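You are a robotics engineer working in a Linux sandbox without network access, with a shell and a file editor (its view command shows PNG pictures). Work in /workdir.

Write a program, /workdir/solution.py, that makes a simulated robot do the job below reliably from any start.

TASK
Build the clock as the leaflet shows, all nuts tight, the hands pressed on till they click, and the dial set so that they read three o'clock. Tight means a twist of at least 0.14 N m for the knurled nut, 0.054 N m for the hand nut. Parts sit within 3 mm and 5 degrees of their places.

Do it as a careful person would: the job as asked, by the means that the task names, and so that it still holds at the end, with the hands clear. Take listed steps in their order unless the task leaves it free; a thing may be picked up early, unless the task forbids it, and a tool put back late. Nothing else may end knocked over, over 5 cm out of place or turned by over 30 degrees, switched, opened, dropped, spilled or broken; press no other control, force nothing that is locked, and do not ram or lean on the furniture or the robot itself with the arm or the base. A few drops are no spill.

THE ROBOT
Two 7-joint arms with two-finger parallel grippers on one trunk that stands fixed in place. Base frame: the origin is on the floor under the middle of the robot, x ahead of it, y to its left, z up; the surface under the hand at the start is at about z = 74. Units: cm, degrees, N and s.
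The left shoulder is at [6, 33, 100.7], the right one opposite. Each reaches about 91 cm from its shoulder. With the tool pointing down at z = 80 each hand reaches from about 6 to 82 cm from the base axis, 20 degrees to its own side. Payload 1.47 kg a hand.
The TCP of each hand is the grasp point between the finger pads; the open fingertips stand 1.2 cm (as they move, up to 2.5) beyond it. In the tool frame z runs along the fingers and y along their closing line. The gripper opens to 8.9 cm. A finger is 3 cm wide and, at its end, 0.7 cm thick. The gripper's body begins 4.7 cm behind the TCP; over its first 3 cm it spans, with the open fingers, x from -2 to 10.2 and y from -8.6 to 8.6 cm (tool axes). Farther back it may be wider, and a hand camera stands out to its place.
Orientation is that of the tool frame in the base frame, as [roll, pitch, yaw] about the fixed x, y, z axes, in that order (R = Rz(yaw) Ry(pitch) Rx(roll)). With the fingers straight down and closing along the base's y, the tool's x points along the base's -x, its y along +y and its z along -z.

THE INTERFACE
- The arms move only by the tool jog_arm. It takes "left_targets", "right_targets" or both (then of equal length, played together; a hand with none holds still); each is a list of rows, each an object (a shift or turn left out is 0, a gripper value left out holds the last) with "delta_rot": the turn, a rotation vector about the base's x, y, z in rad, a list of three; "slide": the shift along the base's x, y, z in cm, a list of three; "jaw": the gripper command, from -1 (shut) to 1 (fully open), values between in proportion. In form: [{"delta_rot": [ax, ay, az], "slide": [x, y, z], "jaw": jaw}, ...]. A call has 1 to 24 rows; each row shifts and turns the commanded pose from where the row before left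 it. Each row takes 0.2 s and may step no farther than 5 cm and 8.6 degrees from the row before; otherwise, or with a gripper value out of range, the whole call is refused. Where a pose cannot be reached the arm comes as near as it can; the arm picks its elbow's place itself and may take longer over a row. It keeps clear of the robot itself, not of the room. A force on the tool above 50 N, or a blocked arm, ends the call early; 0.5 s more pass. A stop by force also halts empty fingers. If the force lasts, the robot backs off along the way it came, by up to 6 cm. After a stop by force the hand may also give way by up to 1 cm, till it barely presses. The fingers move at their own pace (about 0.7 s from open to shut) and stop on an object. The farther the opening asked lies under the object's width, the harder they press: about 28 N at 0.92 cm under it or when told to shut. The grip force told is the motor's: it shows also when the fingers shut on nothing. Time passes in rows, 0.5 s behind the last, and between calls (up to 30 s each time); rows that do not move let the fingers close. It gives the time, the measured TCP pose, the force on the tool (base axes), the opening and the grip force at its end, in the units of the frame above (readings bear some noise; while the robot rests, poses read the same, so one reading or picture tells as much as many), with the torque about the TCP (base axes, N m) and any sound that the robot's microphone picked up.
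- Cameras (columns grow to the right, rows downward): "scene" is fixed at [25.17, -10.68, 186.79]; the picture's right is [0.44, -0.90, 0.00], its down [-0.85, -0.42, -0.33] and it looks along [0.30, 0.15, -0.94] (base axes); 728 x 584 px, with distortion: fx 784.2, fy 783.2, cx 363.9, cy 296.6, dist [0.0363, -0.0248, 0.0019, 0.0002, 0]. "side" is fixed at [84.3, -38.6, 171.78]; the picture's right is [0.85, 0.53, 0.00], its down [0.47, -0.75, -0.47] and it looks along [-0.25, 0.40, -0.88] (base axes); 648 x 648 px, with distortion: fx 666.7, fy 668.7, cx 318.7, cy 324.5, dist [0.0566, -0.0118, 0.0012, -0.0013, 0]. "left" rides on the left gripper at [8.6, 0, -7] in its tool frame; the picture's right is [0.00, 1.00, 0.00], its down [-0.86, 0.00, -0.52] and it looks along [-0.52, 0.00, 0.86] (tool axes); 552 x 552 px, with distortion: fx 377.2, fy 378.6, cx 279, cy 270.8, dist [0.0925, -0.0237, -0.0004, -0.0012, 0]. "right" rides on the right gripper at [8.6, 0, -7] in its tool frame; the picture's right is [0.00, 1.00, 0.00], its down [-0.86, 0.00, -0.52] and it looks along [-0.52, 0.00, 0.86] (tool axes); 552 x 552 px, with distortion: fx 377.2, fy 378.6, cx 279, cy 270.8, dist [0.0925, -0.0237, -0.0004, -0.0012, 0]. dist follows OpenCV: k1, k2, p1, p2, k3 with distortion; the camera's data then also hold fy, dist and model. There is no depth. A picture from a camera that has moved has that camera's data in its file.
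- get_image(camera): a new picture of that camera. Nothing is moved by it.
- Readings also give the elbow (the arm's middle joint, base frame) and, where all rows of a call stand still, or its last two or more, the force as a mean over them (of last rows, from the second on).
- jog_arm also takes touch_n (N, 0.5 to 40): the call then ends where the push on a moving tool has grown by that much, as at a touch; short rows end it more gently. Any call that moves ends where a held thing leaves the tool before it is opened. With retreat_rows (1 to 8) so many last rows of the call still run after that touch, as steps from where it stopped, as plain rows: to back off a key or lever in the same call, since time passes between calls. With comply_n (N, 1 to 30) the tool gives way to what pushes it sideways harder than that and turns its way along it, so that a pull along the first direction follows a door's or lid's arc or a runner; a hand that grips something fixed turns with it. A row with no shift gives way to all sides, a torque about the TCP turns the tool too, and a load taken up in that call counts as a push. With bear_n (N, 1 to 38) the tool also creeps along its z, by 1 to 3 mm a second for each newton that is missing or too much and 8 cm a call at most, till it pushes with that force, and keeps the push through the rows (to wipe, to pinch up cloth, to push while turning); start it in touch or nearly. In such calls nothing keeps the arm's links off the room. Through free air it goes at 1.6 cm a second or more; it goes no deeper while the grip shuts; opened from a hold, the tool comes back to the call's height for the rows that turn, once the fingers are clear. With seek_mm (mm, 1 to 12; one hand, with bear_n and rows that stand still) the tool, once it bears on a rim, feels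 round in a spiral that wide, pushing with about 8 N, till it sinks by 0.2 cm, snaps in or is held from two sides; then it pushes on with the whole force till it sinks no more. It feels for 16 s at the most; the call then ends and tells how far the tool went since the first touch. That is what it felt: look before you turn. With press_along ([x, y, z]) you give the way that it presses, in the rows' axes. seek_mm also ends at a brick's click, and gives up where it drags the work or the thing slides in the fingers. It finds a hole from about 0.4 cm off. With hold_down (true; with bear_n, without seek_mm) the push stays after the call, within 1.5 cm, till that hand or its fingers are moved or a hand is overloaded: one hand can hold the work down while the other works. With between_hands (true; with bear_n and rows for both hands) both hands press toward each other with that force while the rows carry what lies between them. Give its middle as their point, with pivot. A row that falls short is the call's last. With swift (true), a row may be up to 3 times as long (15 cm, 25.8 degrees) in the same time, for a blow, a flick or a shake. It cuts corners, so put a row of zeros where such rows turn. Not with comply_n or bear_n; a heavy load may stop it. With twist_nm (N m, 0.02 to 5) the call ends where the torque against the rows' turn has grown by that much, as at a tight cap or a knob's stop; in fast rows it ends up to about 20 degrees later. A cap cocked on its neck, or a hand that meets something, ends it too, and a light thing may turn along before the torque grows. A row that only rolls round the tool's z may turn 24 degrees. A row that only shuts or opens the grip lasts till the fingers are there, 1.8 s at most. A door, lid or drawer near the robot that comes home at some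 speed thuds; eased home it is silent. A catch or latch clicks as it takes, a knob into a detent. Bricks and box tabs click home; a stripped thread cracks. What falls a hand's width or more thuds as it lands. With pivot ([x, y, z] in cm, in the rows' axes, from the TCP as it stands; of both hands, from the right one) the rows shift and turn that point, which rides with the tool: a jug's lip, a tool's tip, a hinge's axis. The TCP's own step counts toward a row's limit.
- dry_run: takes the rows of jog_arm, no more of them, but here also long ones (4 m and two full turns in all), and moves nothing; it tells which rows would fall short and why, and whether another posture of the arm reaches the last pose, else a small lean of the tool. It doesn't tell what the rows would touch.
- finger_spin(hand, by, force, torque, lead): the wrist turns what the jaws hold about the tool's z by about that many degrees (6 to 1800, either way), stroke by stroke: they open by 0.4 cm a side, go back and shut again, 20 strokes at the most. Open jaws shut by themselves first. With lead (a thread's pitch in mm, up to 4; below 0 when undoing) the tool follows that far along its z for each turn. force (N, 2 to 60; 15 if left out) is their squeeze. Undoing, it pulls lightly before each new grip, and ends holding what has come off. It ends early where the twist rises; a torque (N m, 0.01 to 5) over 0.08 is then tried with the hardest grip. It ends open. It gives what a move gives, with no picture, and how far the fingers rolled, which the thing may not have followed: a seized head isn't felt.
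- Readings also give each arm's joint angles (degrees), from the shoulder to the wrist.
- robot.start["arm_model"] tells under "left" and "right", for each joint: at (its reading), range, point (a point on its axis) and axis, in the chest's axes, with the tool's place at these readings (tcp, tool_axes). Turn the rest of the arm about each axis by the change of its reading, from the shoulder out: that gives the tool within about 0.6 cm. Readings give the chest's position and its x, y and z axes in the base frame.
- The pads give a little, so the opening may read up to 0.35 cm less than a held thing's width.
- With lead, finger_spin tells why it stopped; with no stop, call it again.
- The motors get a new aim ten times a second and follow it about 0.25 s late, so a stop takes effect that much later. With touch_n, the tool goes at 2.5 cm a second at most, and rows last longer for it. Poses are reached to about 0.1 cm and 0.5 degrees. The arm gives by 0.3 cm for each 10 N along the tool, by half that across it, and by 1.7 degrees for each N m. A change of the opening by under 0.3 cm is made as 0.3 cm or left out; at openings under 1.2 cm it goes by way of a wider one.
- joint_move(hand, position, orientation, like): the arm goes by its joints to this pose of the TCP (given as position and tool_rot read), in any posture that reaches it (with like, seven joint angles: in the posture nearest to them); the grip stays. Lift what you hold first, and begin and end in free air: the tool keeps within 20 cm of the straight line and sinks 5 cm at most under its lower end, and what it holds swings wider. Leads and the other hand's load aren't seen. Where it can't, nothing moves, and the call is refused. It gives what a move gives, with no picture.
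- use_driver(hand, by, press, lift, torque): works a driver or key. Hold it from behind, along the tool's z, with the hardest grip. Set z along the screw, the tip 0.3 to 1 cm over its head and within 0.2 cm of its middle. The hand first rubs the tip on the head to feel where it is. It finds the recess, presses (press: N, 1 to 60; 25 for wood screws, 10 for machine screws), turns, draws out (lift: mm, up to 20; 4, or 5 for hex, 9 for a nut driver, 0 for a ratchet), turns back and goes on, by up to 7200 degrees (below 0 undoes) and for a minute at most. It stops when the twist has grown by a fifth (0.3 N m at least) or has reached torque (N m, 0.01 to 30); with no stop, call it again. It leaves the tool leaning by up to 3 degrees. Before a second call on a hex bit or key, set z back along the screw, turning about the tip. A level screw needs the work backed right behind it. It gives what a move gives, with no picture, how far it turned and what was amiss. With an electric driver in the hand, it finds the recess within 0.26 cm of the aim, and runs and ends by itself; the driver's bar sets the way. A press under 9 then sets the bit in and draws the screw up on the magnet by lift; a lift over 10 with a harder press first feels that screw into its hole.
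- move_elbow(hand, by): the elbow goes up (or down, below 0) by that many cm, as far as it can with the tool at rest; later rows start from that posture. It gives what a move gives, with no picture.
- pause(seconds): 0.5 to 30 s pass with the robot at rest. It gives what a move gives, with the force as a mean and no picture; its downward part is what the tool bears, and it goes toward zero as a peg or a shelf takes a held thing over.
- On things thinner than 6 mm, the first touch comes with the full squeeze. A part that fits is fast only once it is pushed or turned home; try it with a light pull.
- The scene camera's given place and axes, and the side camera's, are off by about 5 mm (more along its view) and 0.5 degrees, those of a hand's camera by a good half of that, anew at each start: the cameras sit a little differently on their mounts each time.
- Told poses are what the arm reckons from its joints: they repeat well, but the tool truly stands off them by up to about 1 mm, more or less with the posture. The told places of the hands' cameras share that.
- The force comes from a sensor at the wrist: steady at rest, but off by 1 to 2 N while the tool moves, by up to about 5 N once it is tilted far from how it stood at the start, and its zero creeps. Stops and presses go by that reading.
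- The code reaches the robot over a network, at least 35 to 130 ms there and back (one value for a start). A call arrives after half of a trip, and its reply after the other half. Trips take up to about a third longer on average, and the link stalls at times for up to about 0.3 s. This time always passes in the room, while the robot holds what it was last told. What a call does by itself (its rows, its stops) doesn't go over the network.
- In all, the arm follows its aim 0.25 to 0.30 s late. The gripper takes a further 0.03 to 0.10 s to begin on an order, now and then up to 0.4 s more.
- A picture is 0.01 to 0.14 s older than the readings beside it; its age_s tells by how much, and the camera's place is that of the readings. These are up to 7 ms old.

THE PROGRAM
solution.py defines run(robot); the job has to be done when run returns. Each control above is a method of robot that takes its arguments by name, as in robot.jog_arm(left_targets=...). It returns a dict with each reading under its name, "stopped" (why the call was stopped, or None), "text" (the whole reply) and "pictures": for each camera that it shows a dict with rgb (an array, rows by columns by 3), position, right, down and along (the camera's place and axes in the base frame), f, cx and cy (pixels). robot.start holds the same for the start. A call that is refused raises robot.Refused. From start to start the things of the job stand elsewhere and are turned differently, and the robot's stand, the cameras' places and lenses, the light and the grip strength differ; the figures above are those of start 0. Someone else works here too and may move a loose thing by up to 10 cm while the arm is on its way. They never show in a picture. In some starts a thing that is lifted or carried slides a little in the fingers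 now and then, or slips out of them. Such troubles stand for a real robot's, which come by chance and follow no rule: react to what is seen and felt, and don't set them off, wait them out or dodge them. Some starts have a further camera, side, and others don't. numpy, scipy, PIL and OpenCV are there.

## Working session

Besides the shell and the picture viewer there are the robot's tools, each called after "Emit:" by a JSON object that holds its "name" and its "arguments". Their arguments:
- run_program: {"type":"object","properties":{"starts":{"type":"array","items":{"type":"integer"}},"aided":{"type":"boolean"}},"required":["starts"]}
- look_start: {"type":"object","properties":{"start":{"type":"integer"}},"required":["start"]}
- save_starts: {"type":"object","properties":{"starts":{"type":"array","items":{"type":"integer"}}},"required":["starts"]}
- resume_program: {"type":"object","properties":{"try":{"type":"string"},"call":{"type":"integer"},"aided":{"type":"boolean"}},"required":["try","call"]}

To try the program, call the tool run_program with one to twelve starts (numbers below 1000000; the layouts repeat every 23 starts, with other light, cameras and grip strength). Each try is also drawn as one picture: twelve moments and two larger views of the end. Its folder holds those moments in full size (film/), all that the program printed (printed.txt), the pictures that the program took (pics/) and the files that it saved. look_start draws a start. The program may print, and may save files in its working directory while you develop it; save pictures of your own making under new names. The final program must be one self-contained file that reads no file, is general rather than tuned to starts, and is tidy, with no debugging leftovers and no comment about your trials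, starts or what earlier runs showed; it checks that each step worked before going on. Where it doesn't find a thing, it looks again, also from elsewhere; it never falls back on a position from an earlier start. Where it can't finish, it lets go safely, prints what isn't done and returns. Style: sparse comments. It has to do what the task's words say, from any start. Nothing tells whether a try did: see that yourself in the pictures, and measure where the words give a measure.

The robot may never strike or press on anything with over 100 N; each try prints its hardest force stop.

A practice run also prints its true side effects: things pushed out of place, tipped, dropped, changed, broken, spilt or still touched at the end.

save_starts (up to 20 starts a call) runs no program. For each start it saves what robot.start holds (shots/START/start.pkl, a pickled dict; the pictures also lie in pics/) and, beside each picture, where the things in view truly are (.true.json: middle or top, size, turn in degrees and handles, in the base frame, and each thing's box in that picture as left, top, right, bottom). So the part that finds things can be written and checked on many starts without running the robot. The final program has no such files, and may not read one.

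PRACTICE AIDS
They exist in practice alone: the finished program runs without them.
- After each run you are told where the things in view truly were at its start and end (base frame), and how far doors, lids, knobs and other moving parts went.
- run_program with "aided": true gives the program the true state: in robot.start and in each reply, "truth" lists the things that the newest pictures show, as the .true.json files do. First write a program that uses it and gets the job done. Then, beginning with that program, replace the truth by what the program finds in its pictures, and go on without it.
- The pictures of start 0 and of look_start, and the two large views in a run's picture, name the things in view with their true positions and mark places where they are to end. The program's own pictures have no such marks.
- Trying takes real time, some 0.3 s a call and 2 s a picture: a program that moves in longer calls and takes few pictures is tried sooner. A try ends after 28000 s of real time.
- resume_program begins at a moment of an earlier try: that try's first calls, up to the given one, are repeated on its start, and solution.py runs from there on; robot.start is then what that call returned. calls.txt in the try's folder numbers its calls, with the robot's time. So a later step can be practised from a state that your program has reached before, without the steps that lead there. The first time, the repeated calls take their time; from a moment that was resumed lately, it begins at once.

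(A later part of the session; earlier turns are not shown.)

```bash
cd /workdir/dev; sed -n 1,360p src/g_job.py
```

```text
# ---------------------------------------------------------------- the job

@dataclass
class Step:
    """A part's place on the plinth. Heights are those of its foot."""
    kind: str
    at: tuple
    entry: float        # just over its pin
    rest: float         # where it stops when it is put on
    seat: float = None  # where it ends after screwing or pressing
    lead: float = 0
    torque: float = 0

    def __post_init__(self):
        self.seat = self.seat or self.rest


@dataclass
class Plan:
    cost: float
    thing: Thing
    arm: Arm
    grip: Grip
    hold: np.ndarray    # the tool's pose in the part's frame
    direct: bool        # whether the part can be fitted with this hold

    @property
    def tool(self):
        return self.thing.pose @ self.hold

    def load(self):
        return Load(self.thing.kind, inverse(self.hold), grip=self.grip, origin=self.tool)


def nut_step(at, stud_top):
    return Step("knurled nut", at, stud_top, stud_top - 0.63, stud_top - 1.22, 1.0, 0.22)


STEPS = [Step(kind, at, 11.5 if at == CENTRE_PIN else 6.6, 2.5) for kind, at in PINS.items()] + [
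    Step("front plate", CENTRE_PIN, 11.5, 6.8),
    nut_step(PILLARS[0], 8.4), nut_step(PILLARS[1], 8.4),
    Step("bell", BELL_PILLAR, 6.3, 4.6), nut_step(BELL_PILLAR, 7.65),
    Step("chapter ring", CENTRE_PIN, 8.5, 8.0),
    Step("hour hand", CENTRE_PIN, 11.5, 8.7, 8.5), Step("minute hand", CENTRE_PIN, 11.5, 9.7, 9.5),
    Step("hand nut", CENTRE_PIN, 11.5, 11.05, 10.55, 0.8, 0.11),
]
POINTERS = ("anchor", *HANDS)
OVER_PINS = 12.7
UPRIGHT_REACH, FULL_REACH = 69.6, 88.0
SEEN, SURE = 0.22, 0.5
TRIES = 12


class Workshop:
    """What is where on the table, and the plans that follow from it."""

    def __init__(self, robot):
        self.arms = [Arm(robot, side) for side in ("left", "right")]
        self.todo = list(STEPS)
        self.plinth = self.ground = None
        self.loose, self.fitted, self.doubts, self.misses = [], [], [], []
        self.handled, self.brought = set(), False
        self.was_bare = as_map(np.zeros(len(CELLS), bool))

    def other(self, arm):
        return self.arms[arm is self.arms[0]]

    def built(self):
        return [Thing(thing.kind, self.plinth.pose @ thing.pose) for thing in self.fitted]

    def large(self):
        return [self.plinth] + [thing for thing in self.loose if thing.kind in LARGE]

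    def clutter(self, but=None):
        things = [self.plinth, *self.built(), *(thing for thing in self.loose if thing is not but)]
        return np.vstack([self.ground.low] + [thing.cloud() for thing in things])

    def obstacles(self, near=None, but=None):
        cloud = np.vstack([self.ground.bulky, self.clutter(but)])
        return cloud if near is None else cloud[np.linalg.norm(cloud[:, :2] - near[:2], axis=1) < 34]

    def goal(self, step, height, yaw=0):
        return self.plinth.pose @ shift(*step.at, height) @ turn(Z, yaw)

    def in_place(self, thing, step):
        x, y, z = (inverse(self.goal(step, 0)) @ thing.pose)[:3, 3]
        leaning = np.radians(tilt(thing.pose)) * thing.shape.radius > 0.4
        return np.hypot(x, y) < 0.45 and step.seat - 0.5 < z < step.rest + 0.3 and not leaning

    # -------- looking

    def survey(self, variant):
        """Looks at the whole table from above with both hands, each time from slightly other places."""
        near, far, inner = ((42, 73, 9), (37, 66, 3), (48, 71, 15))[variant % 3]
        for arm in sorted(self.arms, key=lambda arm: -abs(arm.pose[1, 3])):
            arm.park()
        views = []
        for arm in self.arms:
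            arm.grip(OPEN)
            ys = np.linspace(arm.home[1, 3], np.sign(arm.home[1, 3]) * inner, 3)
            pictures = [arm.picture()]
            for x, y in [(near, y) for y in ys[1:]] + [(far, y) for y in ys[::-1]]:
                arm.swing(arm.lookout(x, y))
                pictures.append(arm.picture())
            arm.swing(arm.home)
            if arm.mount is None:
                arm.green = table_colour(pictures)
                mount, score = camera_mount(pictures, arm.green)
                arm.mount = mount if score > 0.5 else CAMERA
            views += [arm.view(picture) for picture in pictures]
        self.find_plinth(views)
        clock = [self.plinth] + self.built()
        within_reach = np.any([np.linalg.norm(CELLS - arm.shoulder, axis=1) < FULL_REACH for arm in self.arms], 0)
        self.loose = take_stock([step.kind for step in self.todo], views, clock, self.doubts, within_reach, self.was_bare)
        self.ground = Ground(views, clock + self.loose)
        self.was_bare |= self.ground.bare
        table = CELLS[morph(self.was_bare, cv2.MORPH_OPEN, 3).ravel()]
        for arm in self.arms:
            arm.edges = np.array([table.min(0), table.max(0)])

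    def find_plinth(self, views):
        poses = [thing.pose for thing in search("plinth", views, [], keep=2)[:1]]
        if self.fitted:
            poses = [pose @ turn(Z, 180 * (pose[:3, 0] @ self.plinth.pose[:3, 0] < 0)) for pose in poses]
            poses.append(self.plinth.pose)
        fits = [fit_clock(pose, self.fitted, min(views, key=lambda view: apart(view.pose, pose))) for pose in poses]
        if not fits or max(thing.score for thing in fits) < SEEN:
            raise Setback("the plinth is not to be seen")
        self.plinth = max(fits, key=Thing.credit)

    def track_plinth(self, view, load=None):
        found = fit_clock(self.plinth.pose, self.fitted, view, load)
        if found.score < SEEN:
            raise Setback("the plinth is not where it was")
        self.plinth = found

    def close_views(self, arm, thing):
        """A picture from where the hand stands; of a puzzling thing, before it one with the hand rolled aside."""
        views, start = [], arm.pose
        if thing.puzzling:
            sides = [np.array([start @ turn(Z, roll) for roll in range(way, 10 * way, way)]) for way in (10, -10)]
            boxes, cloud = swept_boxes(OPEN, OPEN), self.obstacles(thing.middle)
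            free = [poses[np.isfinite(tool_costs(arm, self.other(arm), poses, [], boxes, cloud).cumsum())] for poses in sides]
            for pose in max(free, key=len)[-1:]:
                arm.go(pose)
                views.append(arm.look())
                arm.go(start)
        return views + [arm.look()]

    def track(self, thing, views, first):
        """Measures a loose part anew and tells whether it lies as before."""
        kind, toppled = thing.kind, tilt(thing.pose) > 25
        tops = [None] if thing.astray else tops_under(kind, thing.middle, self.large())
        found = settle(kind, thing.pose, views, tops, 0.6)
        if first and thing.puzzling:
            found = likeliest([found, identify(kind, found.pose, views, tops)], views)
        last = windows(thing.shape, found.pose, views[-1:])
        score = min(found.score, 1.6 * agreement(thing.shape, found.pose[None], last, 0.1)[0])
        least = 0.27 if toppled or thing.astray or not first else 0.4
        if score < least - 0.06 * min(2, sum(thing.resembles(doubt) for doubt in self.doubts)):
            self.doubts.append(thing)
            raise Setback(f"the {kind} is not where it was seen")
        shifted = np.linalg.norm(found.middle - thing.middle)
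        turned = np.degrees(np.linalg.norm(rotation_between(thing.pose, found.pose)))
        thing.pose, thing.score = found.pose, found.score
        return shifted < 1.0 and turned < 10

    def search_clock(self, step):
        """Looks closely for a part that has come to lie somewhere on the clock, and returns it or None."""
        arm = min(self.arms, key=lambda arm: np.linalg.norm(arm.shoulder - self.plinth.pose[:2, 3]))
        self.other(arm).park()
        views = []
        for x, y, _ in apply(self.plinth.pose, [(-8, 3, 0), (0, -6, 0), (8, 3, 0)]):
            arm.swing(arm.lookout(min(x, 72), y, 106))
            views.append(arm.look())
            self.track_plinth(views[-1])
        return search_astray(step.kind, views, [self.plinth] + self.built(), self.doubts)

    def inspect(self, view, step, yaw, height):
        """How the part sits in its place, in the plinth's frame; None if it is not to be seen there."""
        shape, goal = SHAPES[step.kind], self.goal(step, height, yaw)
        views = windows(shape, goal, [view])
        if not views:
            return None
        if step.kind in POINTERS:
            goal = best_yaw(shape, goal, views, np.arange(-180, 180, 2), 0.1)
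        ring = step.kind == "chapter ring"
        spread = (0.1, 0.1, 0.25 if ring else 0.1, 0, 0, shape.period and 2)
        pose, score = fit(shape, goal, views, spread, grains_for(step.kind, goal, views, 0.6))
        least = {"chapter ring": 0.45, "centre wheel": 0.12}.get(step.kind, SEEN + 0.1 * (step.kind in POINTERS))
        if score < least or ring and (pose - goal)[2, 3] > 0.27:
            return None
        return Thing(step.kind, inverse(self.plinth.pose) @ pose, score)

    # -------- planning

    def fitting_costs(self, arm, step, tools):
        grip, axis = GRIPS[step.kind], self.goal(step, 0)[:3, 3]
        cloud = self.obstacles(axis)
        cloud = cloud[np.linalg.norm(cloud[:, :2] - axis[:2], axis=1) > 0.85]
        beside = [shift(z=OVER_PINS - step.seat) @ tools]
        costs = tool_costs(arm, self.other(arm), tools, beside, swept_boxes(grip.width, grip.width + 0.9), cloud)
        cameras = (tools @ CAMERA)[:, :2, 3]
        return costs + np.linalg.norm(cameras - self.plinth.pose[:2, 3], axis=1) / 12

    def picking_costs(self, arm, thing, grip, holds):
        tools = thing.pose @ holds
        leans = np.degrees(np.arccos(np.clip(-tools[:, 2, 2], -1, 1)))
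        costs, use = np.full(len(holds), np.inf), leans < 62
        beside = [tools[use] @ shift(z=-POISED), shift(z=LIFT) @ tools[use]]
        costs[use] = tool_costs(arm, self.other(arm), tools[use], beside, swept_boxes(grip.width, grip.opening),
                                self.obstacles(thing.middle, but=thing))
        for miss in self.misses:
            costs += 4 * ((np.linalg.norm(tools[:, :3, 3] - miss[:3, 3], axis=1) < 1.5)
                          & (np.sum(tools[:, :3, :3] * miss[:3, :3], axis=(1, 2)) > 2.8))
        return costs + leans / 30 + 0.2 * (apart(arm.pose, arm.home) < 1)

    def direct_costs(self, arm, step, holds):
        """The cost of fitting the part with each hold."""
        period, pitches = SHAPES[step.kind].period, pitches_of(holds)
        costs, use = np.full(len(holds), np.inf), np.abs(pitches) <= GRIPS[step.kind].steepest
        for yaw in range(0, 360, period or 360):
            costs[use] = np.minimum(costs[use], self.fitting_costs(arm, step, self.goal(step, step.seat, yaw) @ holds[use]))
        if not period:
            costs = np.repeat(costs.reshape(-1, AZIMUTHS).min(1), AZIMUTHS)
        return costs + np.abs(pitches) / 8

    def plan_pick(self, thing, step, cramped=False):
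        """A grasp that also fits the part if there is one, else one that puts it down in a better way; or None."""
        families = [] if cramped else [grasps(thing)]
        if cramped or tilt(thing.pose) > 25:
            families += pinches(thing, cramped)
        plans = []
        for arm in self.arms:
            for grip, holds, costs in families:
                costs = costs + self.picking_costs(arm, thing, grip, holds)
                if grip is GRIPS[thing.kind]:
                    direct = costs + self.direct_costs(arm, step, holds)
                    plans.append(Plan(direct.min(), thing, arm, grip, holds[direct.argmin()], True))
                pitches = pitches_of(holds)
                costs += np.abs(pitches) / 30 + righting_cost(thing.kind, least_leans(holds)) + (14 if grip.offset else 7)
                for pitch in set(pitches[np.isfinite(costs)]):
                    best = np.where(pitches == pitch, costs, np.inf).argmin()
                    plans.append(Plan(costs[best], thing, arm, grip, holds[best], False))
        for plan in sorted(plans, key=lambda plan: plan.cost):
            if np.isfinite(plan.cost) and (plan.direct or next(self.rests(plan.arm, step, plan.load(), thing), None) is not None):
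                return plan
        return None if cramped else self.plan_pick(thing, step, True)

    def plan_fit(self, arm, step):
        """The yaw on the plinth at which the held part is best put on, or None."""
        grip, load = GRIPS[step.kind], arm.held
        if load.grip is not grip or abs(load.pitch) > grip.steepest + 4:
            return None
        yaws = np.arange(0, 360, load.shape.period or 10)
        tools = np.array([self.goal(step, step.seat, yaw) for yaw in yaws]) @ inverse(load.pose)
        costs = self.fitting_costs(arm, step, tools) - 0.2 * tools[:, :3, 0] @ arm.pose[:3, 0]
        return yaws[costs.argmin()] if np.isfinite(costs.min()) else None

    def rests(self, arm, step, load, but=None):
        """Yields tool poses for putting a held part on the bare table, as upright as may be and in easy reach."""
        cloud, target = self.obstacles(but=but), self.goal(step, 0)[:2, 3]
        bare = self.ground.bare & (height_map(cloud) == TABLE)
        room = cv2.distanceTransform(np.pad(bare, 1).astype(np.uint8), cv2.DIST_L2, 3)[1:-1, 1:-1]
        fitter = min(self.arms, key=lambda arm: np.linalg.norm(arm.shoulder - target))
        cells = CELLS[(room.ravel() > 2) & (CELLS % 3 == 0).all(1) & (np.abs(CELLS[:, 1]) < 45)]
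        distances = np.linalg.norm(cells - fitter.shoulder, axis=1)
        awkward = np.maximum(0, np.abs(distances - 47) - 10) / 4 + np.linalg.norm(cells - target, axis=1) / 40
        boxes, options = swept_boxes(load.grip.width, load.grip.opening), []
        for lean in (np.clip(load.pitch, -52, 74), 0, 30, 45, 55, 62, 70, -20, -28, -35, -42):
            part = aimed(0, lean) @ load.pose
            foot = apply(part, load.shape.cloud)[:, 2].min()
            fall = max(0, foot - lowest_point(aimed(0, lean), boxes) + 0.12)
            base = shift(*-apply(part, load.shape.middle)[:2], TABLE + fall - foot) @ aimed(0, lean)
            options.append((righting_cost(load.kind, tilt(part)) + 4 * fall, base))
        for trouble, base in sorted(options, key=lambda option: option[0]):
            tools = np.tile([turn(Z, yaw) @ base for yaw in range(0, 360, 30)], (len(cells), 1, 1))
            tools[:, :2, 3] += np.repeat(cells, 12, 0)
            outline = apply(load.pose, load.shape.cloud[::len(load.shape.cloud) // 60 + 1])
            margins = room[cell_index(outline @ tools[:, :3, :3].transpose(0, 2, 1) + tools[:, None, :3, 3])].min(1)
            costs = np.repeat(awkward, 12) + np.maximum(0, (8 if trouble > 10 else 6) - margins) / 2
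            costs -= 0.15 * np.sum(tools[:, :3, :3] * load.origin[:3, :3], axis=(1, 2))
            order = np.argsort(costs, kind="stable")
            order = order[(margins[order] > 1.5) & (np.repeat(distances, 12)[order] < 66)]
            for batch in np.array_split(order[:720], 6):
                beside = [shift(z=LIFT) @ tools[batch], tools[batch] @ shift(z=-LIFT)]
                total = costs[batch] + tool_costs(arm, self.other(arm), tools[batch], beside, boxes, cloud)
                yield from (tools[batch[i]] for i in np.argsort(total)[:4] if np.isfinite(total[i]))


class Job(Workshop):
    """The moves that build the clock."""

    # -------- a part in the fingers

    def gauge(self, arm, view, leaning=False):
        """Measures how the part sits in the fingers."""
        load = arm.held
        pose = view.tool @ load.pose
        across = np.cross(view.tool[:3, 1], pose[:3, 2])
        across /= np.linalg.norm(across)
        axes = frame(apply(view.tool, (0, 0, tip(load.grip.width) - 0.5)),
                     np.c_[across, np.cross(pose[:3, 2], across), pose[:3, 2]])
        views = windows(load.shape, pose, [view])
        spin, sway = load.shape.period and 1.0, 4 if load.grip.high - load.grip.low < 0.8 else 1
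        spread = (0.2, 0.1, 0.1, sway, 3, 2 * spin) if leaning else (0.12, 0.05, 0, 0, 0, 1.5 * spin)
        pose, load.score = fit(load.shape, pose, views, spread, grains_for(load.kind, pose, views, 1.0)[-3:], axes)
        load.pose = load.gauged = inverse(view.tool) @ pose
        load.view = view

    def recheck(self, arm):
        """Takes a picture, and allows for it if the part has slid or turned in the fingers."""
        load, view = arm.held, arm.look()
        shape, grip = load.shape, load.grip
        slide, likeness = slide_between(shape, load.gauged, load.view, view, max(0.6, grip.high - grip.low))
        if likeness > 0.35:
            load.pose = inverse(view.tool) @ shift(z=-slide * (abs(slide) > 0.12)) @ view.tool @ load.gauged
        pose = view.tool @ load.pose
        views = windows(shape, pose, [view])
        grains = grains_for(load.kind, pose, views, 1.0)[-3:]
        spread = (0.15, 0.05, 0.15, 3, 5, shape.period and (3 if load.kind in LARGE else 8))
        turned, score = fit(shape, pose, views, spread, grains, view.tool @ shift(z=tip(grip.width) - 0.5))
        if score > max(0.45, agreement(shape, pose[None], views, grains[-1])[0] + 0.22):
            load.pose = load.gauged = inverse(view.tool) @ turned
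            load.view = view
        return view

    def pick(self, step):
        """Takes up a loose part for this step and returns the arm that holds it."""
        things = [thing for thing in self.loose if thing.kind == step.kind]
        if not things:
            self.doubts = [doubt for doubt in self.doubts if doubt.kind != step.kind]
            raise Setback(f"no {step.kind} is to be seen")
        for _ in range(4):
            plans = [plan for thing in things if (plan := self.plan_pick(thing, step))]
            if not plans:
                self.doubts += things
                raise Setback(f"the {step.kind} cannot be grasped where it lies")
            plan = min(plans, key=lambda plan: plan.cost - 8 * plan.thing.credit())
            self.other(plan.arm).park()
            plan.arm.travel(plan.arm.standing_back(plan.tool), opening=OPEN)
            views = self.close_views(plan.arm, plan.thing)
            if self.track(plan.thing, views, True):
                plan.arm.go(plan.tool @ shift(z=-POISED), opening=plan.grip.opening)
                if self.track(plan.thing, views + [plan.arm.look()], False) and plan.arm.reach([plan.tool])[0][0]:
                    self.grasp(plan)
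                    return plan.arm
            things = [plan.thing]
        raise Setback(f"the {step.kind} does not lie still")

    def close_on(self, arm, tool, grip):
        """Goes in along the tool and shuts the fingers; tells whether something of the right width is between them."""
        arm.go(tool @ shift(z=-3.5))
        arm.glide(tool, step=0.7, touch_n=7)
        return apart(arm.pose, tool) < 0.45 and abs(arm.grip(0) - grip.width) < 0.4

    def grasp(self, plan):
        arm, thing, lean = plan.arm, plan.thing, tilt(plan.thing.pose)
```

```bash
cd /workdir/dev; sed -n 361,700p src/g_job.py; cat hook.py
```

```text
        # A flat ring on the bare table is caught only by fingertips that brush the table.
        flat = thing.kind == "chapter ring" and thing.pose[2, 3] < TABLE + 0.2
        if not self.close_on(arm, shift(z=-0.17 * flat) @ plan.tool, plan.grip):
            self.misses.append(plan.tool)
            raise Setback(f"the fingers missed the {thing.kind}")
        self.loose.remove(thing)
        self.handled.add(thing.kind)
        arm.held = plan.load()
        arm.held.pose = shift(z=(inverse(arm.pose) @ plan.tool)[2, 3]) @ arm.held.pose
        if lean < 25:
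            self.gauge(arm, arm.look(), lean > 1)
        else:
            arm.held.gauged, arm.held.view = arm.held.pose, arm.look()
        # On the clock, other parts may overhang the fingers.
        way = Z / 8 - plan.tool[:3, 2] if thing.astray and plan.tool[2, 2] > -0.95 else Z
        if not arm.lift(LIFT if way is Z else POISED + 1, 1.0, way):
            arm.glide(plan.tool, step=0.5, touch_n=15)
            self.let_go(arm, plan.grip.opening)
            self.doubts.append(thing)
            raise Setback(f"the {thing.kind} is caught on something")

    def carry(self, arm, *goals):
        """Takes the held part to the first of the goals that has a low way, else over the top to the first of all."""
        clutter = self.clutter()
        for goal in goals:
            if (path := low_path(arm, self.other(arm), goal, clutter, self.ground)) is not None:
                if not arm.follow(path):
                    break
                arm.go(goal, step=2.0)
                return goal
        arm.travel(goals[0])
        return goals[0]

    def set_down(self, arm, step):
        """Puts the held part on a free spot of the table, or else back where it lay; tells whether it stands."""
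        load = arm.held
        for _ in range(3):
            rests = list(islice(self.rests(arm, step, load), 8)) or [load.origin]
            alike = [rest for rest in rests if abs(rest[2, 2] - rests[0][2, 2]) < 0.01]
            tool = shift(z=-LIFT) @ self.carry(arm, *(shift(z=LIFT) @ rest for rest in alike))
            arm.glide(shift(z=1.2) @ tool, step=0.8, touch_n=5)
            arm.glide(shift(z=-0.15) @ tool, step=0.2, touch_n=3.5)
            if arm.pose[2, 3] < tool[2, 3] + 1.1:
                break
            self.ground.bare[as_map(np.linalg.norm(CELLS - tool[:2, 3], axis=1) < 5)] = False
        self.let_go(arm, load.grip.opening)
        pose = tool @ load.pose
        self.loose.append(Thing(load.kind, shift(*pose[:2, 3], TABLE) @ turn(Z, heading(pose)), 0.5))
        arm.go(shift(z=0.15) @ arm.pose, shift(z=0.15) @ arm.pose @ shift(z=-LIFT), step=1.2)
        return tilt(pose) <= STEADY[load.kind]

    def let_go(self, arm, opening):
        arm.held = None
        arm.grip(opening)

    def draw_near(self):
        """Slides the plinth a little by its long pin if a pillar stands too far off for an upright hand."""
        pillars = apply(self.plinth.pose, at_height([*PILLARS, BELL_PILLAR], 0))[:, :2]

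        def farthest(slide):
            return np.min([np.linalg.norm(pillars + slide - arm.shoulder, axis=1) for arm in self.arms], 0).max()

        slides = [slide for length in (1.5, 2.5, 3.5, 4.3) for slide in spokes(24)[:, :2] * length
                  if farthest(slide) < UPRIGHT_REACH - 0.5]
        if farthest(0) < UPRIGHT_REACH or not slides or len(self.todo) < 4:
            return
        around = cKDTree(np.vstack([self.ground.low, self.ground.bulky] + [thing.cloud() for thing in self.loose])[:, :2])
        foot = self.plinth.pieces()[0][:, :2]
        slide = max(slides, key=lambda slide: min(2.5, around.query(foot + slide)[0].min()) - np.linalg.norm(slide) / 4)
        grip, pin = Grip(0.48, 8.9, 11), apply(self.plinth.pose, (*CENTRE_PIN, 0))
        arm = min(self.arms, key=lambda arm: np.linalg.norm(arm.shoulder - pin[:2]))
        facing = np.degrees(np.arctan2(*(arm.shoulder - pin[:2])[::-1]))
        hold = shift(*CENTRE_PIN, grip.low + tip(grip.width)) @ aimed(facing + 90 - heading(self.plinth.pose))
        self.other(arm).park()
        arm.travel(shift(z=5) @ self.plinth.pose @ hold, opening=4.0)
        self.track_plinth(arm.look())
        held = self.close_on(arm, self.plinth.pose @ hold, grip)
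        if held:
            arm.glide(shift(*slide) @ arm.pose, step=0.3, touch_n=20)
        arm.grip(4.0)
        arm.go(shift(z=5) @ arm.pose)
        self.survey(0)

    # -------- putting a part on

    def aim(self, arm, step, yaw, height):
        return self.goal(step, height, yaw) @ inverse(arm.held.pose)

    def height(self, arm):
        return (inverse(self.plinth.pose) @ arm.pose @ arm.held.pose)[2, 3]

    def lower(self, arm, step):
        """Lets the part down its pin under a light push; tells whether it got to its rest."""
        ring = step.kind == "chapter ring"
        push = {"bear_n": 3 if ring else 4, "press_along": [0, 0, -1]}
        remedies = ["seek"] * 2 if step.lead else ["circle" if ring else "seek", "wiggle"] * 2
        gap = self.height(arm) - step.rest
        # A nut sinks so little that its height counts only once it has felt round for the stud.
        enough = -np.inf if step.lead else 0.2
        for _ in range(18):
            arm.jog([{}] * int(np.clip(6 * gap + 3, 3, 24)), comply_n=2, **push)
            before, gap = gap, self.height(arm) - step.rest
            if gap < -0.5:
                return False
            if before - gap > 0.12:
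                continue
            if gap > 0.2 or step.lead and len(remedies) < 2:
                self.recheck(arm)
                gap = self.height(arm) - step.rest
            if gap < enough:
                return True
            if not remedies:
                break
            remedy, enough = remedies.pop(0), 0.35
            if remedy == "seek" and (step.lead or gap > step.entry - step.rest - 0.45):
                if "held from two sides" not in str(arm.jog([{}] * 3, seek_mm=3, **push)):
                    enough = 0.22
            elif remedy == "circle":
                spiral = np.vstack([spokes(11) * 0.1, spokes(11) * 0.2, [0, 0, 0]])
                arm.jog([jog_row(slide) for slide in np.diff(spiral, axis=0, prepend=0)], comply_n=2.5, **push)
            else:
                swing = Z * np.radians(0.5 if step.kind in LARGE else 2.0)
                pivot = (arm.pose @ arm.held.pose)[:3, 3] - arm.pose[:3, 3]
                rows = [jog_row(0 * Z, way * swing) for way in [1] * 4 + [-1] * 8 + [1] * 4]
                arm.jog(rows, comply_n=2, pivot=pivot.tolist(), **push)
            gap = self.height(arm) - step.rest
        return False

    def put_on(self, arm, step, yaw):
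        """Puts the held part on its pin and keeps hold of it."""
        self.carry(arm, self.aim(arm, step, yaw, OVER_PINS))
        self.brought = True
        for _ in range(2):
            self.track_plinth(self.recheck(arm), arm.held)
            arm.go(self.aim(arm, step, yaw, OVER_PINS))
            if step.entry < OVER_PINS - 2:
                arm.go(self.aim(arm, step, yaw, step.entry + 0.9), step=1.0, touch_n=6)
                self.track_plinth(self.recheck(arm), arm.held)
            arm.go(self.aim(arm, step, yaw, step.entry + 0.8), self.aim(arm, step, yaw, step.entry + 0.25), step=0.4)
            if self.lower(arm, step):
                # The part on its pin tells more exactly than any picture where the plinth stands.
                error = (arm.pose @ arm.held.pose - self.goal(step, 0))[:2, 3]
                self.plinth.pose = shift(*error) @ self.plinth.pose
                return
            if not arm.lift(step.entry + 1.2 - self.height(arm), 0.4, comply_n=2):
                # What would lift the clock is on its pin.
                arm.jog([{}] * 5, bear_n=4, comply_n=2, press_along=[0, 0, -1])
                return
            arm.go(shift(z=OVER_PINS - self.height(arm)) @ arm.pose)
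        raise Setback(f"the {step.kind} does not go onto its pin")

    def place(self, step):
        """Fetches a part and puts it on; returns the arm, its hold of the part, and the part's yaw on the plinth."""
        for _ in range(5):
            arm = self.pick(step)
            if (yaw := self.plan_fit(arm, step)) is not None:
                hold = inverse(arm.held.pose)
                self.put_on(arm, step, yaw)
                return arm, hold, yaw
            if not self.set_down(arm, step):
                self.survey(0)
        raise Setback(f"no grasp was found with which the {step.kind} can be fitted")

    def feel_for(self, step):
        """Like place, for a part that is in its place already; None if the fingers do not find it there."""
        grip, holds, costs = grasps(Thing(step.kind, self.goal(step, step.rest)))
        holds, costs = holds[pitches_of(holds) == 0], costs[pitches_of(holds) == 0]
        options = [(costs + self.fitting_costs(arm, step, self.goal(step, step.seat) @ holds), arm) for arm in self.arms]
        costs, arm = min(options, key=lambda option: option[0].min())
        if not np.isfinite(costs.min()):
            return None
        hold = holds[costs.argmin()]
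        self.other(arm).park()
        arm.travel(self.goal(step, OVER_PINS) @ hold, opening=4.5 + grip.offset / 2)
        self.track_plinth(arm.look())
        arm.go(self.goal(step, OVER_PINS) @ hold, opening=grip.width + 1.0)
        if self.close_on(arm, self.goal(step, step.rest) @ hold, grip):
            return arm, hold, 0
        self.withdraw(arm, step)
        return None

    def withdraw(self, arm, step):
        """Opens the fingers, lifts them over the pins and takes a picture."""
        opening, top = GRIPS[step.kind].width + 0.9, self.plinth.pose[2, 3] + OVER_PINS + 3.5
        self.let_go(arm, max(opening, arm.read("opening")))
        arm.go(shift(z=2.0) @ arm.pose, step=0.8)
        arm.go(shift(z=max(2.0, top - arm.pose[2, 3])) @ arm.pose, opening=max(4.5, opening))
        return arm.look()

    # -------- making it fast

    def screw(self, arm, step, hold):
        """Runs the nut down till the twist has risen to the torque wanted."""
        self.let_go(arm, GRIPS[step.kind].width + 0.8)
        spot = frame(self.goal(step, step.rest)[:3, 3]) @ turn(Z, heading(arm.pose @ inverse(hold)))
        arm.glide(spot @ shift(*-hold[:2, 3]) @ hold, step=0.3, touch_n=5)
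        rolled = 0
        while rolled < 360 * (10 * (step.rest - step.seat) / step.lead + 2):
            stopped = arm.command("finger_spin", hand=arm.side, by=1100, lead=step.lead, torque=step.torque)
            rolled += max(90, abs(arm.reply["fingers rolled"]))
            if "torque" in str(stopped):
                return
            if stopped:
                break
        raise Setback(f"the {step.kind} does not come tight")

    def true_up(self, arm, step, hold, view, height, within):
        """Turns a part on its pin till it points as the leaflet shows."""
        grip = GRIPS[step.kind]
        for _ in range(8):
            if (seen := self.inspect(view, step, 0, height)) is None:
                break
            error = wrap(heading(seen.pose))
            if abs(error) < within:
                return
            # The fingers keep clear of the arms or the blade, and of as much of the clock as they can.
            turned = np.clip(error, -40, 40)
            start = self.goal(step, height + 0.03, turned)
            arm.go(shift(z=3.5) @ start @ hold, opening=grip.width + 0.9)
            if not self.close_on(arm, start @ hold, grip):
                break
            arm.go(*(start @ turn(Z, -turned * share) @ hold for share in (0.25, 0.5, 0.75, 1)))
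            view = self.withdraw(arm, step)
        raise Setback(f"the {step.kind} does not point the right way")

    def press(self, arm, step):
        """Presses a hand home with the fingertips on its boss; tells whether it clicked."""
        gap = 0.75
        x, y = arm.pose[:2, 0]
        boss = frame(self.goal(step, step.rest + 1.0)[:3, 3]) @ aimed(np.degrees(np.arctan2(y, x))) @ shift(z=-tip(gap))
        arm.go(shift(z=3.2) @ boss, opening=1.5)
        arm.go(shift(z=0.4) @ boss, step=1.0)
        arm.grip(gap)
        for force in (8, 16, 24, 32, 38, None):
            if force:
                arm.jog([{}] * 5, bear_n=force, comply_n=3)
            else:
                arm.jog([jog_row(-0.06 * Z)] * 4 + [{}] * 2)
            if clicked := "snap" in str(arm.reply.get("heard")):
                break
        arm.glide(shift(z=0.5 + 0.07 * max(0, arm.read("force")[2])) @ arm.pose, step=0.5, comply_n=3)
        return clicked

    def is_fast(self, arm, step, hold):
        """Tries a hand with a light pull."""
        tool = self.goal(step, step.seat + 0.1) @ hold
        arm.go(shift(z=3.5) @ tool, opening=GRIPS[step.kind].width + 0.9)
        if not self.close_on(arm, tool, GRIPS[step.kind]):
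            return False
        resists = arm.glide(shift(z=0.5) @ tool, step=0.05, touch_n=3) is not None
        arm.glide(tool, step=0.1, touch_n=6)
        return resists

    def perform(self, step, placed):
        arm, hold, yaw = placed
        if step.lead:
            self.screw(arm, step, hold)
        view = self.withdraw(arm, step)
        if step.kind in POINTERS:
            self.true_up(arm, step, hold, view, step.rest, 1.8)
        elif not self.inspect(view, step, yaw, step.seat) and (step.kind == "chapter ring" or not step.lead):
            if step.kind == "chapter ring" or not (placed := self.feel_for(step)):
                raise Setback(f"the {step.kind} is not in its place")
            self.withdraw(placed[0], step)
        if step.seat < step.rest and not step.lead:
            fast = self.press(arm, step)
            view = self.withdraw(arm, step)
            if not fast:
                fast = self.is_fast(arm, step, hold)
                view = self.withdraw(arm, step)
            if not fast:
                raise Setback(f"the {step.kind} does not click home")
            self.true_up(arm, step, hold, view, step.seat, 2.8)
        self.fitted.append(Thing(step.kind, shift(*step.at, step.seat) @ turn(Z, yaw)))

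    # -------- the whole

    def clear_hands(self, step):
        for arm in self.arms:
            if arm.held:
                self.set_down(arm, step)
            elif arm.mount is not None and arm.pose[2, 3] < CRUISE - 3:
                arm.grip(min(OPEN, arm.read("opening") + 1.0))
                arm.glide(arm.pose @ shift(z=-LIFT), step=1.0)

    def start_over(self, step, setbacks):
        """Takes stock anew. If the part may be on the clock, looks there, and takes hold of it if it is in its place."""
        self.clear_hands(step)
        self.survey(max(0, setbacks - 1))
        self.draw_near()
        wanted = sum(other.kind == step.kind for other in self.todo)
        weakest = sorted([thing.credit() for thing in self.loose if thing.kind == step.kind] + [0] * wanted)[-wanted]
        if not (self.brought or step.kind in self.handled and weakest < SURE):
            return None
        found = self.search_clock(step)
        there = found and self.in_place(found, step)
        astray = found and not there and found.credit() > weakest
        doubtful = max(weakest, found.credit() if astray else 0) < SURE
        placed = self.feel_for(step) if there or doubtful and (self.brought or not weakest) else None
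        self.brought = placed is not None
        if astray and not placed:
            self.loose.append(found)
        return placed

    def leave(self, step):
        """Frees and parks both hands; a part that cannot be carried off is lowered where it is."""
        for attempt in range(4):
            try:
                for arm in self.arms:
                    if arm.held and attempt > 1:
                        arm.glide(shift(z=TABLE - arm.pose[2, 3]) @ arm.pose, step=0.4, touch_n=4)
                        self.let_go(arm, arm.held.grip.opening)
                self.clear_hands(step)
                for arm in self.arms:
                    arm.park()
                return
            except Setback as setback:
                print(f"setback: {setback}")

    def build(self):
        setbacks = 0
        while self.todo and setbacks < TRIES:
            step = self.todo[0]
            try:
                placed = self.start_over(step, setbacks) if setbacks or self.plinth is None else None
                self.perform(step, placed or self.place(step))
                print(f"fitted the {step.kind}")
                self.todo.pop(0)
                setbacks, self.brought = 0, False
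            except Setback as setback:
                print(f"setback: {setback}")
                setbacks += 1
        self.leave(step)
        print("not done: " + ", ".join(step.kind for step in self.todo) if self.todo else "the clock is built")


def run(robot):
    Job(robot).build()


# ================================================================ development hook
import pickle, time, traceback, json, os, resource
CFG = json.load(open('/workdir/dev/cfg.json'))
np.set_printoptions(precision=2, suppress=True, linewidth=200)
_NAME = {'clock plinth': 'plinth', 'wheel board': 'board', 'spring barrel': 'barrel', 'clock anchor': 'anchor', 'clock bell': 'bell'}
_T = open('trace.txt', 'w', buffering=1)
TRIES = CFG.get('skip') or TRIES
_S = dict(n=0, t=0, truth=[], pics=0, depth=0, all=[])
_print = print
def note(*a): _print(*a, file=_T)
def print(*a):
    note('##', *a)
    if not str(a[0]).startswith(('fitted', '  ', 'setback')): _print('[%d]' % _S['n'], ' '.join(map(str, a))[:40])

class Proxy:
    def __init__(s, robot, start): s.r, s.start, s.Refused = robot, start, robot.Refused
    def __getattr__(s, name):
        def call(**k):
            try: r = getattr(s.r, name)(**k)
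            except s.Refused as e:
                note('   .refused', name, e); raise
            _S['n'] += 1; _S['t'] = r.get('t', _S['t'])
            if name == 'get_image':
                _S['pics'] += 1; _S['truth'] = [t for t in r.get('truth') or [] if 'centre' in t]; _S['all'] += _S['truth']
                p = r['pictures'][k['camera']]; p['n'] = _S['n']
                pickle.dump((dict(p, rgb=cv2.imencode('.png', p['rgb'])[1]), _S['truth'], {q: v for q, v in r.items() if q not in ('pictures', 'truth', 'text')}), open('p%04d.pkl' % _S['n'], 'wb'))
                note('   .%d pic %s' % (_S['n'], k['camera']))
                return r
            h = k.get('hand') or ('left' if 'left_targets' in k else 'right')
            rows = k.get(h + '_targets', [])
            o = {q: (np.round(v, 1).tolist() if isinstance(v, list) else v) for q, v in k.items() if q not in ('hand', h + '_targets', 'orientation', 'position', 'like', 'press_along')}
            note('   .%d %.0fs %s %s%d %s p%s F%s w%.2f J%s %s %s' % (_S['n'], _S['t'], name[:5], h[0], len(rows), o or '', np.array(r[h + '_position']), np.array(r[h + '_force']).round(1), r[h + '_opening'],
                 np.array(r[h + '_joint angles']).round().astype(int).tolist(), 'STOP ' + r['stopped'] if r['stopped'] else '', 'HEARD ' + str(r['heard']) if r.get('heard') else ''))
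            if name == 'finger_spin' or 'seek_mm' in k: note('    ', {q: v for q, v in r.items() if q not in ('text', 'pictures', 'truth', 't', 'stopped') and not q.startswith(('left', 'right', 'chest'))})
            return r
        return call

def versus(kind, pose, pool=None):
    sh = SHAPES[kind]; c = (sh.cloud.min(0) + sh.cloud.max(0)) / 2; p = apply(pose, c)
    C = [t for t in (pool or _S['truth']) if _NAME.get(t['name'], t['name']) == kind]
    o = '%s at %s y%.0f t%.0f' % (kind, pose[:3, 3], heading(pose), tilt(pose))
    if not C: return o
    t = min(C[::-1], key=lambda t: np.linalg.norm(p - t['centre']))
    return o + ' | err %s y%.1f true tilt %s foot %s' % (p - t['centre'], wrap(heading(pose) - t['yaw'], sh.period) if sh.period else 0, t['tilt'], t['foot_top_z'][0])

def after(cls, name, report):
    old = getattr(cls, name)
    def new(self, *a, **k):
        t0 = time.process_time(); out = old(self, *a, **k)
        note('%s(%.1fs):' % (name, time.process_time() - t0), report(self, out, *a, **k)); return out
    setattr(cls, name, new)

exec(open('/workdir/dev/reports.py').read())

def snapshot(job):
    robots = [a.robot for a in job.arms]
    for a in job.arms: a.robot = None; a.reply = {k: v for k, v in a.reply.items() if k not in ('pictures',)}
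    pickle.dump({k: ([dict(a.__dict__, held=None) for a in v] if k == 'arms' else plain(v)) for k, v in job.__dict__.items()}, open('state%d.pkl' % _S['n'], 'wb'))
    for a, r in zip(job.arms, robots): a.robot = r
def plain(v):
    if isinstance(v, list): return [plain(x) for x in v]
    if isinstance(v, (Thing, Step, Ground)): return ('@', type(v).__name__, {k: plain(x) for k, x in v.__dict__.items()})
    return v
def unplain(v):
    if isinstance(v, list): return [unplain(x) for x in v]
    if isinstance(v, tuple) and v and isinstance(v[0], str) and v[0] == '@':
        o = object.__new__(globals()[v[1]]); o.__dict__.update({k: unplain(x) for k, x in v[2].items()}); return o
    return v
_place = Job.place
def place(self, step):
    note('\n=== %s (call %d, %.0fs, cpu %.0f)' % (step.kind, _S['n'], _S['t'], time.process_time())); snapshot(self)
    _S['left'] = len(self.todo)
    if len(STEPS) - len(self.todo) >= CFG.get('until', 99): raise KeyboardInterrupt
    return _place(self, step)
Job.place = place

def upgrade(j):
    if j.ground is not None and j.ground.bare.ndim==1:
        j.ground.bare=np.pad(j.ground.bare.reshape(74,-1),((0,0),(10,7)))
    if getattr(j,'was_bare',None) is None or not j.was_bare.any():
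        j.was_bare=j.ground.bare.copy() if j.ground is not None else as_map(np.zeros(len(CELLS),bool))
    table=CELLS[morph(j.was_bare,cv2.MORPH_OPEN,3).ravel()] if j.was_bare.any() else CELLS
    for a in j.arms: a.edges=np.array([table.min(0),table.max(0)])
    return j
def run(robot):
    try:
        if 'arm_model' in robot.start and not CFG.get('state'): job = Job(Proxy(robot, robot.start))
        else:
            st = pickle.load(open('/workdir/runs/' + CFG['state'], 'rb')); job = object.__new__(Job); px = Proxy(robot, robot.start)
            _S['n'] = int(CFG['state'].split('state')[1][:-4])
            job.__dict__.update({k: unplain(v) for k, v in st.items()}); job.arms = [object.__new__(Arm) for _ in range(2)]
            job.todo = STEPS[-len(job.todo):]; job.brought = False
            for a, d in zip(job.arms, st['arms']): a.__dict__.update(d); a.robot = px
            upgrade(job)
        job.build()
        while CFG.get('skip') and job.todo and job.todo[0].kind != 'front plate':
            print('SKIP', job.todo.pop(0).kind); job.brought = False
            if job.todo: job.build()
    except KeyboardInterrupt: pass
    except Exception:
        note(traceback.format_exc()); _print(traceback.format_exc()[-700:])
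    _print('calls %d pics %d sim %.0fs cpu %.0fs mem %dMB' % (_S['n'], _S['pics'], _S['t'], time.process_time(), resource.getrusage(0).ru_maxrss / 1024))
```

```bash
cd /workdir/dev; cat reports.py; echo ------; cat rv.py; echo ------; cat t22.py; echo -----; cat ts.py; echo ----; cat ed.py; cat tr.sh tk.sh; ls ../runs | tail -12
```

```text
after(Job, 'survey', lambda j, o, v: ''.join('\n   s%.2f ' % t.score + versus(t.kind, t.pose, _S['all']) for t in [j.plinth] + j.loose))
after(Job, 'track_plinth', lambda j, o, *a: 's%.2f ' % j.plinth.score + versus('plinth', j.plinth.pose))
after(Job, 'track', lambda j, o, t, views, first: '%s s%.2f ' % (o, t.score) + versus(t.kind, t.pose))
after(Job, 'gauge', lambda j, o, arm, view, *a: 's%.2f inhand %s lean %.1f ' % (arm.held.score, arm.held.pose[:3, 3], 180 - tilt(arm.held.pose)) + versus(arm.held.kind, view.tool @ arm.held.pose))
after(Job, 'plan_pick', lambda j, o, t, step, *a: o and 'cost %.1f %s direct %s w%.1f+%.1f pitch %.0f lean %.0f' % (o.cost, o.arm.side, o.direct, o.grip.width, o.grip.slack, o.load().pitch, 180 - tilt(o.tool)))
after(Job, 'inspect', lambda j, o, view, step, yaw, h: 'None' if o is None else 's%.2f dz %.2f yaw %.1f ' % (o.score, o.pose[2, 3] - h, heading(o.pose)) + versus(o.kind, j.plinth.pose @ o.pose))
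after(Job, 'lower', lambda j, o, arm, step: '%s dz %.2f off %s' % (o, j.height(arm) - step.rest, (arm.pose @ arm.held.pose - j.goal(step, 0))[:2, 3]))
after(Job, 'search_clock', lambda j, o, step: o and 's%.2f ' % o.score + versus(o.kind, o.pose))
after(Job, 'feel_for', lambda j, o, step: bool(o))
after(Job, 'press', lambda j, o, *a: o)
after(Job, 'is_fast', lambda j, o, *a: o)
after(Job, 'recheck', lambda j, view, arm: 'slid %.2f ' % apart(arm.held.pose, arm.held.gauged) + versus(arm.held.kind, view.tool @ arm.held.pose))
_low = low_path
def low_path(*a):
    p = _low(*a)
    if p is None: note('low_path: None')
    return p
if CFG.get('nospin'):
    def _screw(self, arm, step, hold): pass
    Job.screw = _screw
if CFG.get('drop'):
    _follow = Arm.follow; _D = dict(rng=None, last=None)
    def follow(self, path):
        if _D['rng'] is None: _D['rng'] = np.random.default_rng(int(abs(path[0][0, 3]) * 1e4) + CFG.get('seed', 0))
        rng = _D['rng']; key = (self.held.kind, _S.get('left'))
        if key != _D['last'] and len(path) > 6 and (not CFG.get('kinds') or self.held.kind in CFG['kinds']):
            _D['last'] = key
            if rng.random() < CFG['drop']:
                k = min(len(path) - 3, rng.integers(*CFG.get('rows', (4, 13))))
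                rows = [jog_row(b[:3, 3] - a[:3, 3], rotation_between(a, b)) for a, b in zip([self.pose, *path[1:k + 2]], path[1:k + 3])]
                rows[k - 1]['jaw'] = jaw(self.held.grip.width + 0.8)
                kind, self.held = self.held.kind, None
                self.jog(rows)
                raise Setback(f'TEST drop of the {kind}')
        return _follow(self, path)
    Arm.follow = follow
------
# helpers for looking into a run's folder
from clock import *
import pickle,glob,sys,time,json,os
from sheet import sheet,crop
np.set_printoptions(precision=2,suppress=True,linewidth=170)
NAME={'clock plinth':'plinth','wheel board':'board','spring barrel':'barrel','clock anchor':'anchor','clock bell':'bell'}
def rundir(r): return glob.glob(f'/workdir/runs/{r}')[0] if '_' in str(r) else sorted(glob.glob(f'/workdir/runs/*_start{r}'))[-1]
_st={}
def state(r,n=None):
    d=rundir(r); fs=sorted(glob.glob(d+'/state*.pkl'),key=lambda f:int(f.split('state')[-1][:-4]))
    f=[x for x in fs if n is None or int(x.split('state')[-1][:-4])<=n]; f=f[-1] if f else fs[0]
    if f not in _st: _st[f]=pickle.load(open(f,'rb'))
    return _st[f]
def pic(r,n):
    d=rundir(r); p,T,rep=pickle.load(open(d+'/p%04d.pkl'%n,'rb')); p['rgb']=cv2.imdecode(p['rgb'],1)
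    import re; w={'l':OPEN,'r':OPEN}
    for l in open(d+'/trace.txt'):
        if m:=re.match(r'   \.\d+ \d+s \S+ ([lr])\d+ .* w([\d.]+) J',l): w[m[1]]=float(m[2])
        if l.startswith('   .%d pic'%n): side=l.split()[-1]; break
    a=state(r)['arms'][side=='right']
    for t in T: t['kind']=NAME.get(t['name'],t['name'])
    v=View(p,a['mount'],a['green'],w[side[0]],side); v.T=T; v.rep=rep
    return v
def true_pose(v,kind,near=None):
    C=[t for t in v.T if t['kind']==kind]
    if not C: return None
    t=min(C,key=lambda t:0 if near is None else np.linalg.norm(np.subtract(t['centre'],near)))
    sh=SHAPES[kind]; c=(sh.cloud.min(0)+sh.cloud.max(0))/2
    return frame(t['centre'])@turn(Z,t['yaw'])@frame(-c)
def overlay(v,shape,pose,size=300,label=None,r=None):
    E=shape.edges; eye=apply(inverse(pose),v.pose[:3,3])-E[:,:3]; k=((eye*E[:,6:9]).sum(1)>0)^((eye*E[:,9:12]).sum(1)>0)
    u=v.pixels(apply(pose,E[k,:3])); c=(u.max(0)+u.min(0))/2; r=r or np.ptp(u,axis=0).max()*.65+4
    im=crop(v.rgb,c,r,size,label)
    for q in (u-c)*size/2/r+size/2: cv2.circle(im,tuple(np.round(q*16).astype(int)),16,(255,0,255),-1,cv2.LINE_AA,4)
    return im
def show(ims,cols=None): sheet(ims,cols or min(len(ims),3),'/workdir/view/a.png')
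def pics(r): return sorted(int(f[-8:-4]) for f in glob.glob(rundir(r)+'/p[0-9]*.pkl'))
def survey_views(r): return [pic(r,n) for n in pics(r)[:12]]
def all_truth(V):
    out=[]
    for v in V:
        for t in v.T:
            if not any(o['name']==t['name'] and np.linalg.norm(np.subtract(o['centre'],t['centre']))<.5 for o in out): out.append(t)
    return out
KINDS=[s.kind for s in STEPS]
import truth as TR
def unplain(v):
    if isinstance(v,list): return [unplain(x) for x in v]
    if isinstance(v,tuple) and v and isinstance(v[0],str) and v[0]=='@':
        o=object.__new__(globals()[v[1]]); o.__dict__.update({k:unplain(x) for k,x in v[2].items()}); return o
    return v
def upgrade(j):
    if j.ground is not None and j.ground.bare.ndim==1:
        j.ground.bare=np.pad(j.ground.bare.reshape(74,-1),((0,0),(10,7)))
    if getattr(j,'was_bare',None) is None or not j.was_bare.any():
        j.was_bare=j.ground.bare.copy() if j.ground is not None else as_map(np.zeros(len(CELLS),bool))
    table=CELLS[morph(j.was_bare,cv2.MORPH_OPEN,3).ravel()] if j.was_bare.any() else CELLS
    for a in j.arms: a.edges=np.array([table.min(0),table.max(0)])
    return j
def job(r,n=None):
    st=state(r,n); j=object.__new__(Job); j.__dict__.update({k:unplain(v) for k,v in st.items()}); j.arms=[object.__new__(Arm) for _ in range(2)]
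    j.todo=STEPS[-len(j.todo):]
    for a,d in zip(j.arms,st['arms']): a.__dict__.update(d)
    return upgrade(j)
def topmap(j,k=6):
    im=np.zeros((len(CELL_XS)*k,len(CELL_YS)*k,3),np.uint8); im[...,1]=cv2.resize(j.ground.bare.reshape(len(CELL_XS),-1).astype(np.uint8)*70,None,fx=k,fy=k,interpolation=0)
    def put(c,col):
        for p in c: cv2.circle(im,(int((p[1]-CELL_YS[0]+.5)*k),int((p[0]-CELL_XS[0]+.5)*k)),1,col(p),-1)
    put(np.vstack([j.ground.low,j.ground.bulky]),lambda p:(255,int(min(255,(p[2]-74)*12)),0))
    for t in [j.plinth]+j.loose: put(t.cloud(),lambda p:(90,140,255))
    return np.ascontiguousarray(im[::-1,::-1])
------
from rv import *
def closest(r,kind,lo,hi,at=None,rad=7):
    best=None
    for n in pics(r):
        if lo<=n<=hi:
            v=pic(r,n); C=[t for t in v.T if t['kind']==kind and (at is None or np.linalg.norm(np.subtract(t['centre'][:2],at))<4)]
            if not C: continue
            t=C[0]; u=v.pixels(np.array(t['centre']))
            if (u>30).all() and u[0]<522 and u[1]<500 and v.clear[int(u[1]),int(u[0])]:
                s=v.scale_at(t['centre'])
                if best is None or s>best[0]: best=(s,v,t,n)
    if best is None: print(r,kind,'not seen'); return np.zeros((330,330,3),np.uint8)
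    s,v,t,n=best; print(r,kind,n,t['centre'],'tilt',t['tilt'])
    return crop(v.rgb,v.pixels(np.array(t['centre'])),rad*s,330,'%s %d'%(r[9:],n))
-----
# inventory on surveys of runs: ts.py RUN[:firstpic] ...
from rv import *
def stock(r,n0=0):
    N=[n for n in pics(r) if n>=n0][:12]; V=[pic(r,n) for n in N]; T=all_truth(V); t0=time.time()
    J=job(r,n0)
    if not n0: J.fitted=[]; J.todo=STEPS; J.was_bare[:]=False
    else: J.was_bare=job(r,1).was_bare
    J.find_plinth(V); C=[J.plinth]+J.built(); F=take_stock([s.kind for s in J.todo],V,C,[],np.any([np.linalg.norm(CELLS-(6,y),axis=1)<88 for y in (33,-33)],0),J.was_bare); t1=time.time(); out=[]
    J.loose=F; J.ground=Ground(V,C+F); F=F+C[:1]; used=[]
    for t in T:
        k=t['kind']
        if k not in SHAPES or (t['centre'][2]>78 and k!='plinth'): continue
        sh=SHAPES[k]; c=(sh.cloud.min(0)+sh.cloud.max(0))/2
        G=sorted([f for f in F if f.kind==k],key=lambda f:np.linalg.norm(apply(f.pose,c)-t['centre']))
        if not G or np.linalg.norm(apply(G[0].pose,c)-t['centre'])>4: out.append(k+' MISSING'); continue
        f=G[0]; used.append(f); e=np.linalg.norm(apply(f.pose,c)-t['centre']); y=wrap(heading(f.pose)-t['yaw'],sh.period) if sh.period else 0
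        if e>.45 or abs(y)>3 or abs(tilt(f.pose)-t['tilt'])>3 or f.score<.45 or t['tilt']>20: out.append('%s s%.2f e%.1f y%.0f t%.0f/%s'%(k[:8],f.score,e,y,tilt(f.pose),t['tilt']))
    out+=['FALSE %s s%.2f %s'%(f.kind,f.score,f.middle.round()) for f in F if f not in used]
    print(r,n0,'%.0fs'%(t1-t0),'; '.join(out),flush=True); return J,V
if __name__=='__main__':
  for a in sys.argv[1:]:
    r,_,n=a.partition(':'); J,V=stock(r,int(n or 0))
    if not n: pickle.dump(([(f.kind,f.pose,f.score) for f in [J.plinth]+J.loose],J.ground),open('stock/%d.pkl'%(int(r.split('start')[1])%23+46),'wb'))
----
import sys
def sub(f,*pairs):
    p='/workdir/dev/'+(f if '.' in f else 'src/'+{'a':'a_base','b':'b_shapes','c':'c_vision','d':'d_find','e':'e_arm','f':'f_plan','g':'g_job'}[f]+'.py'); s=open(p).read()
    for a,b in zip(pairs[::2],pairs[1::2]):
        if isinstance(a,tuple):
            i=s.index(a[0]); j=s.index(a[1],i+1) if a[1] else len(s); s=s[:i]+b+s[j:]
        else:
            assert s.count(a)==1,(s.count(a),a); s=s.replace(a,b)
    open(p,'w').write(s)
#!/bin/bash
# tr.sh run from to : trace lines between two call numbers
awk -v a=$2 -v b=$3 '/^   \.[0-9]+ /{n=substr($1,2)+0} n>=a&&n<=b' /workdir/runs/$1/trace.txt | grep -v '^   s0\|^$\| pic ' | sed "s/ J\[[^]]*\]//; s/'//g; s/\[ */[/g; s/ *\]/]/g; s/  */ /g; s/([0-9.]*s)//" | cut -c1-${4:-150}
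#!/bin/bash
# tk.sh run from to kind : decisions only
awk -v a=$2 -v b=$3 '/^   \.[0-9]+ /{n=substr($1,2)+0} n>=a&&n<=b{print n" "$0}' /workdir/runs/$1/trace.txt | grep -E "plan_pick|track\(|search_clock|setback|gauge|lower|feel_for|inspect|   s0.*$4|STOP" | sed "s/ J\[[^]]*\]//; s/'//g; s/\[ */[/g; s/ *\]/]/g; s/  */ /g; s/([0-9.]*s)//; s/$4 at //; s/true tilt/T/; s/ foot.*//; s/stopped.*hand)//" | cut -c1-${5:-115}
025_start92
025_start94
025_start95
025_start97
026_start115
026_start118
026_start119
026_start122
026_start124
026_start128
026_start132
026_start136
```

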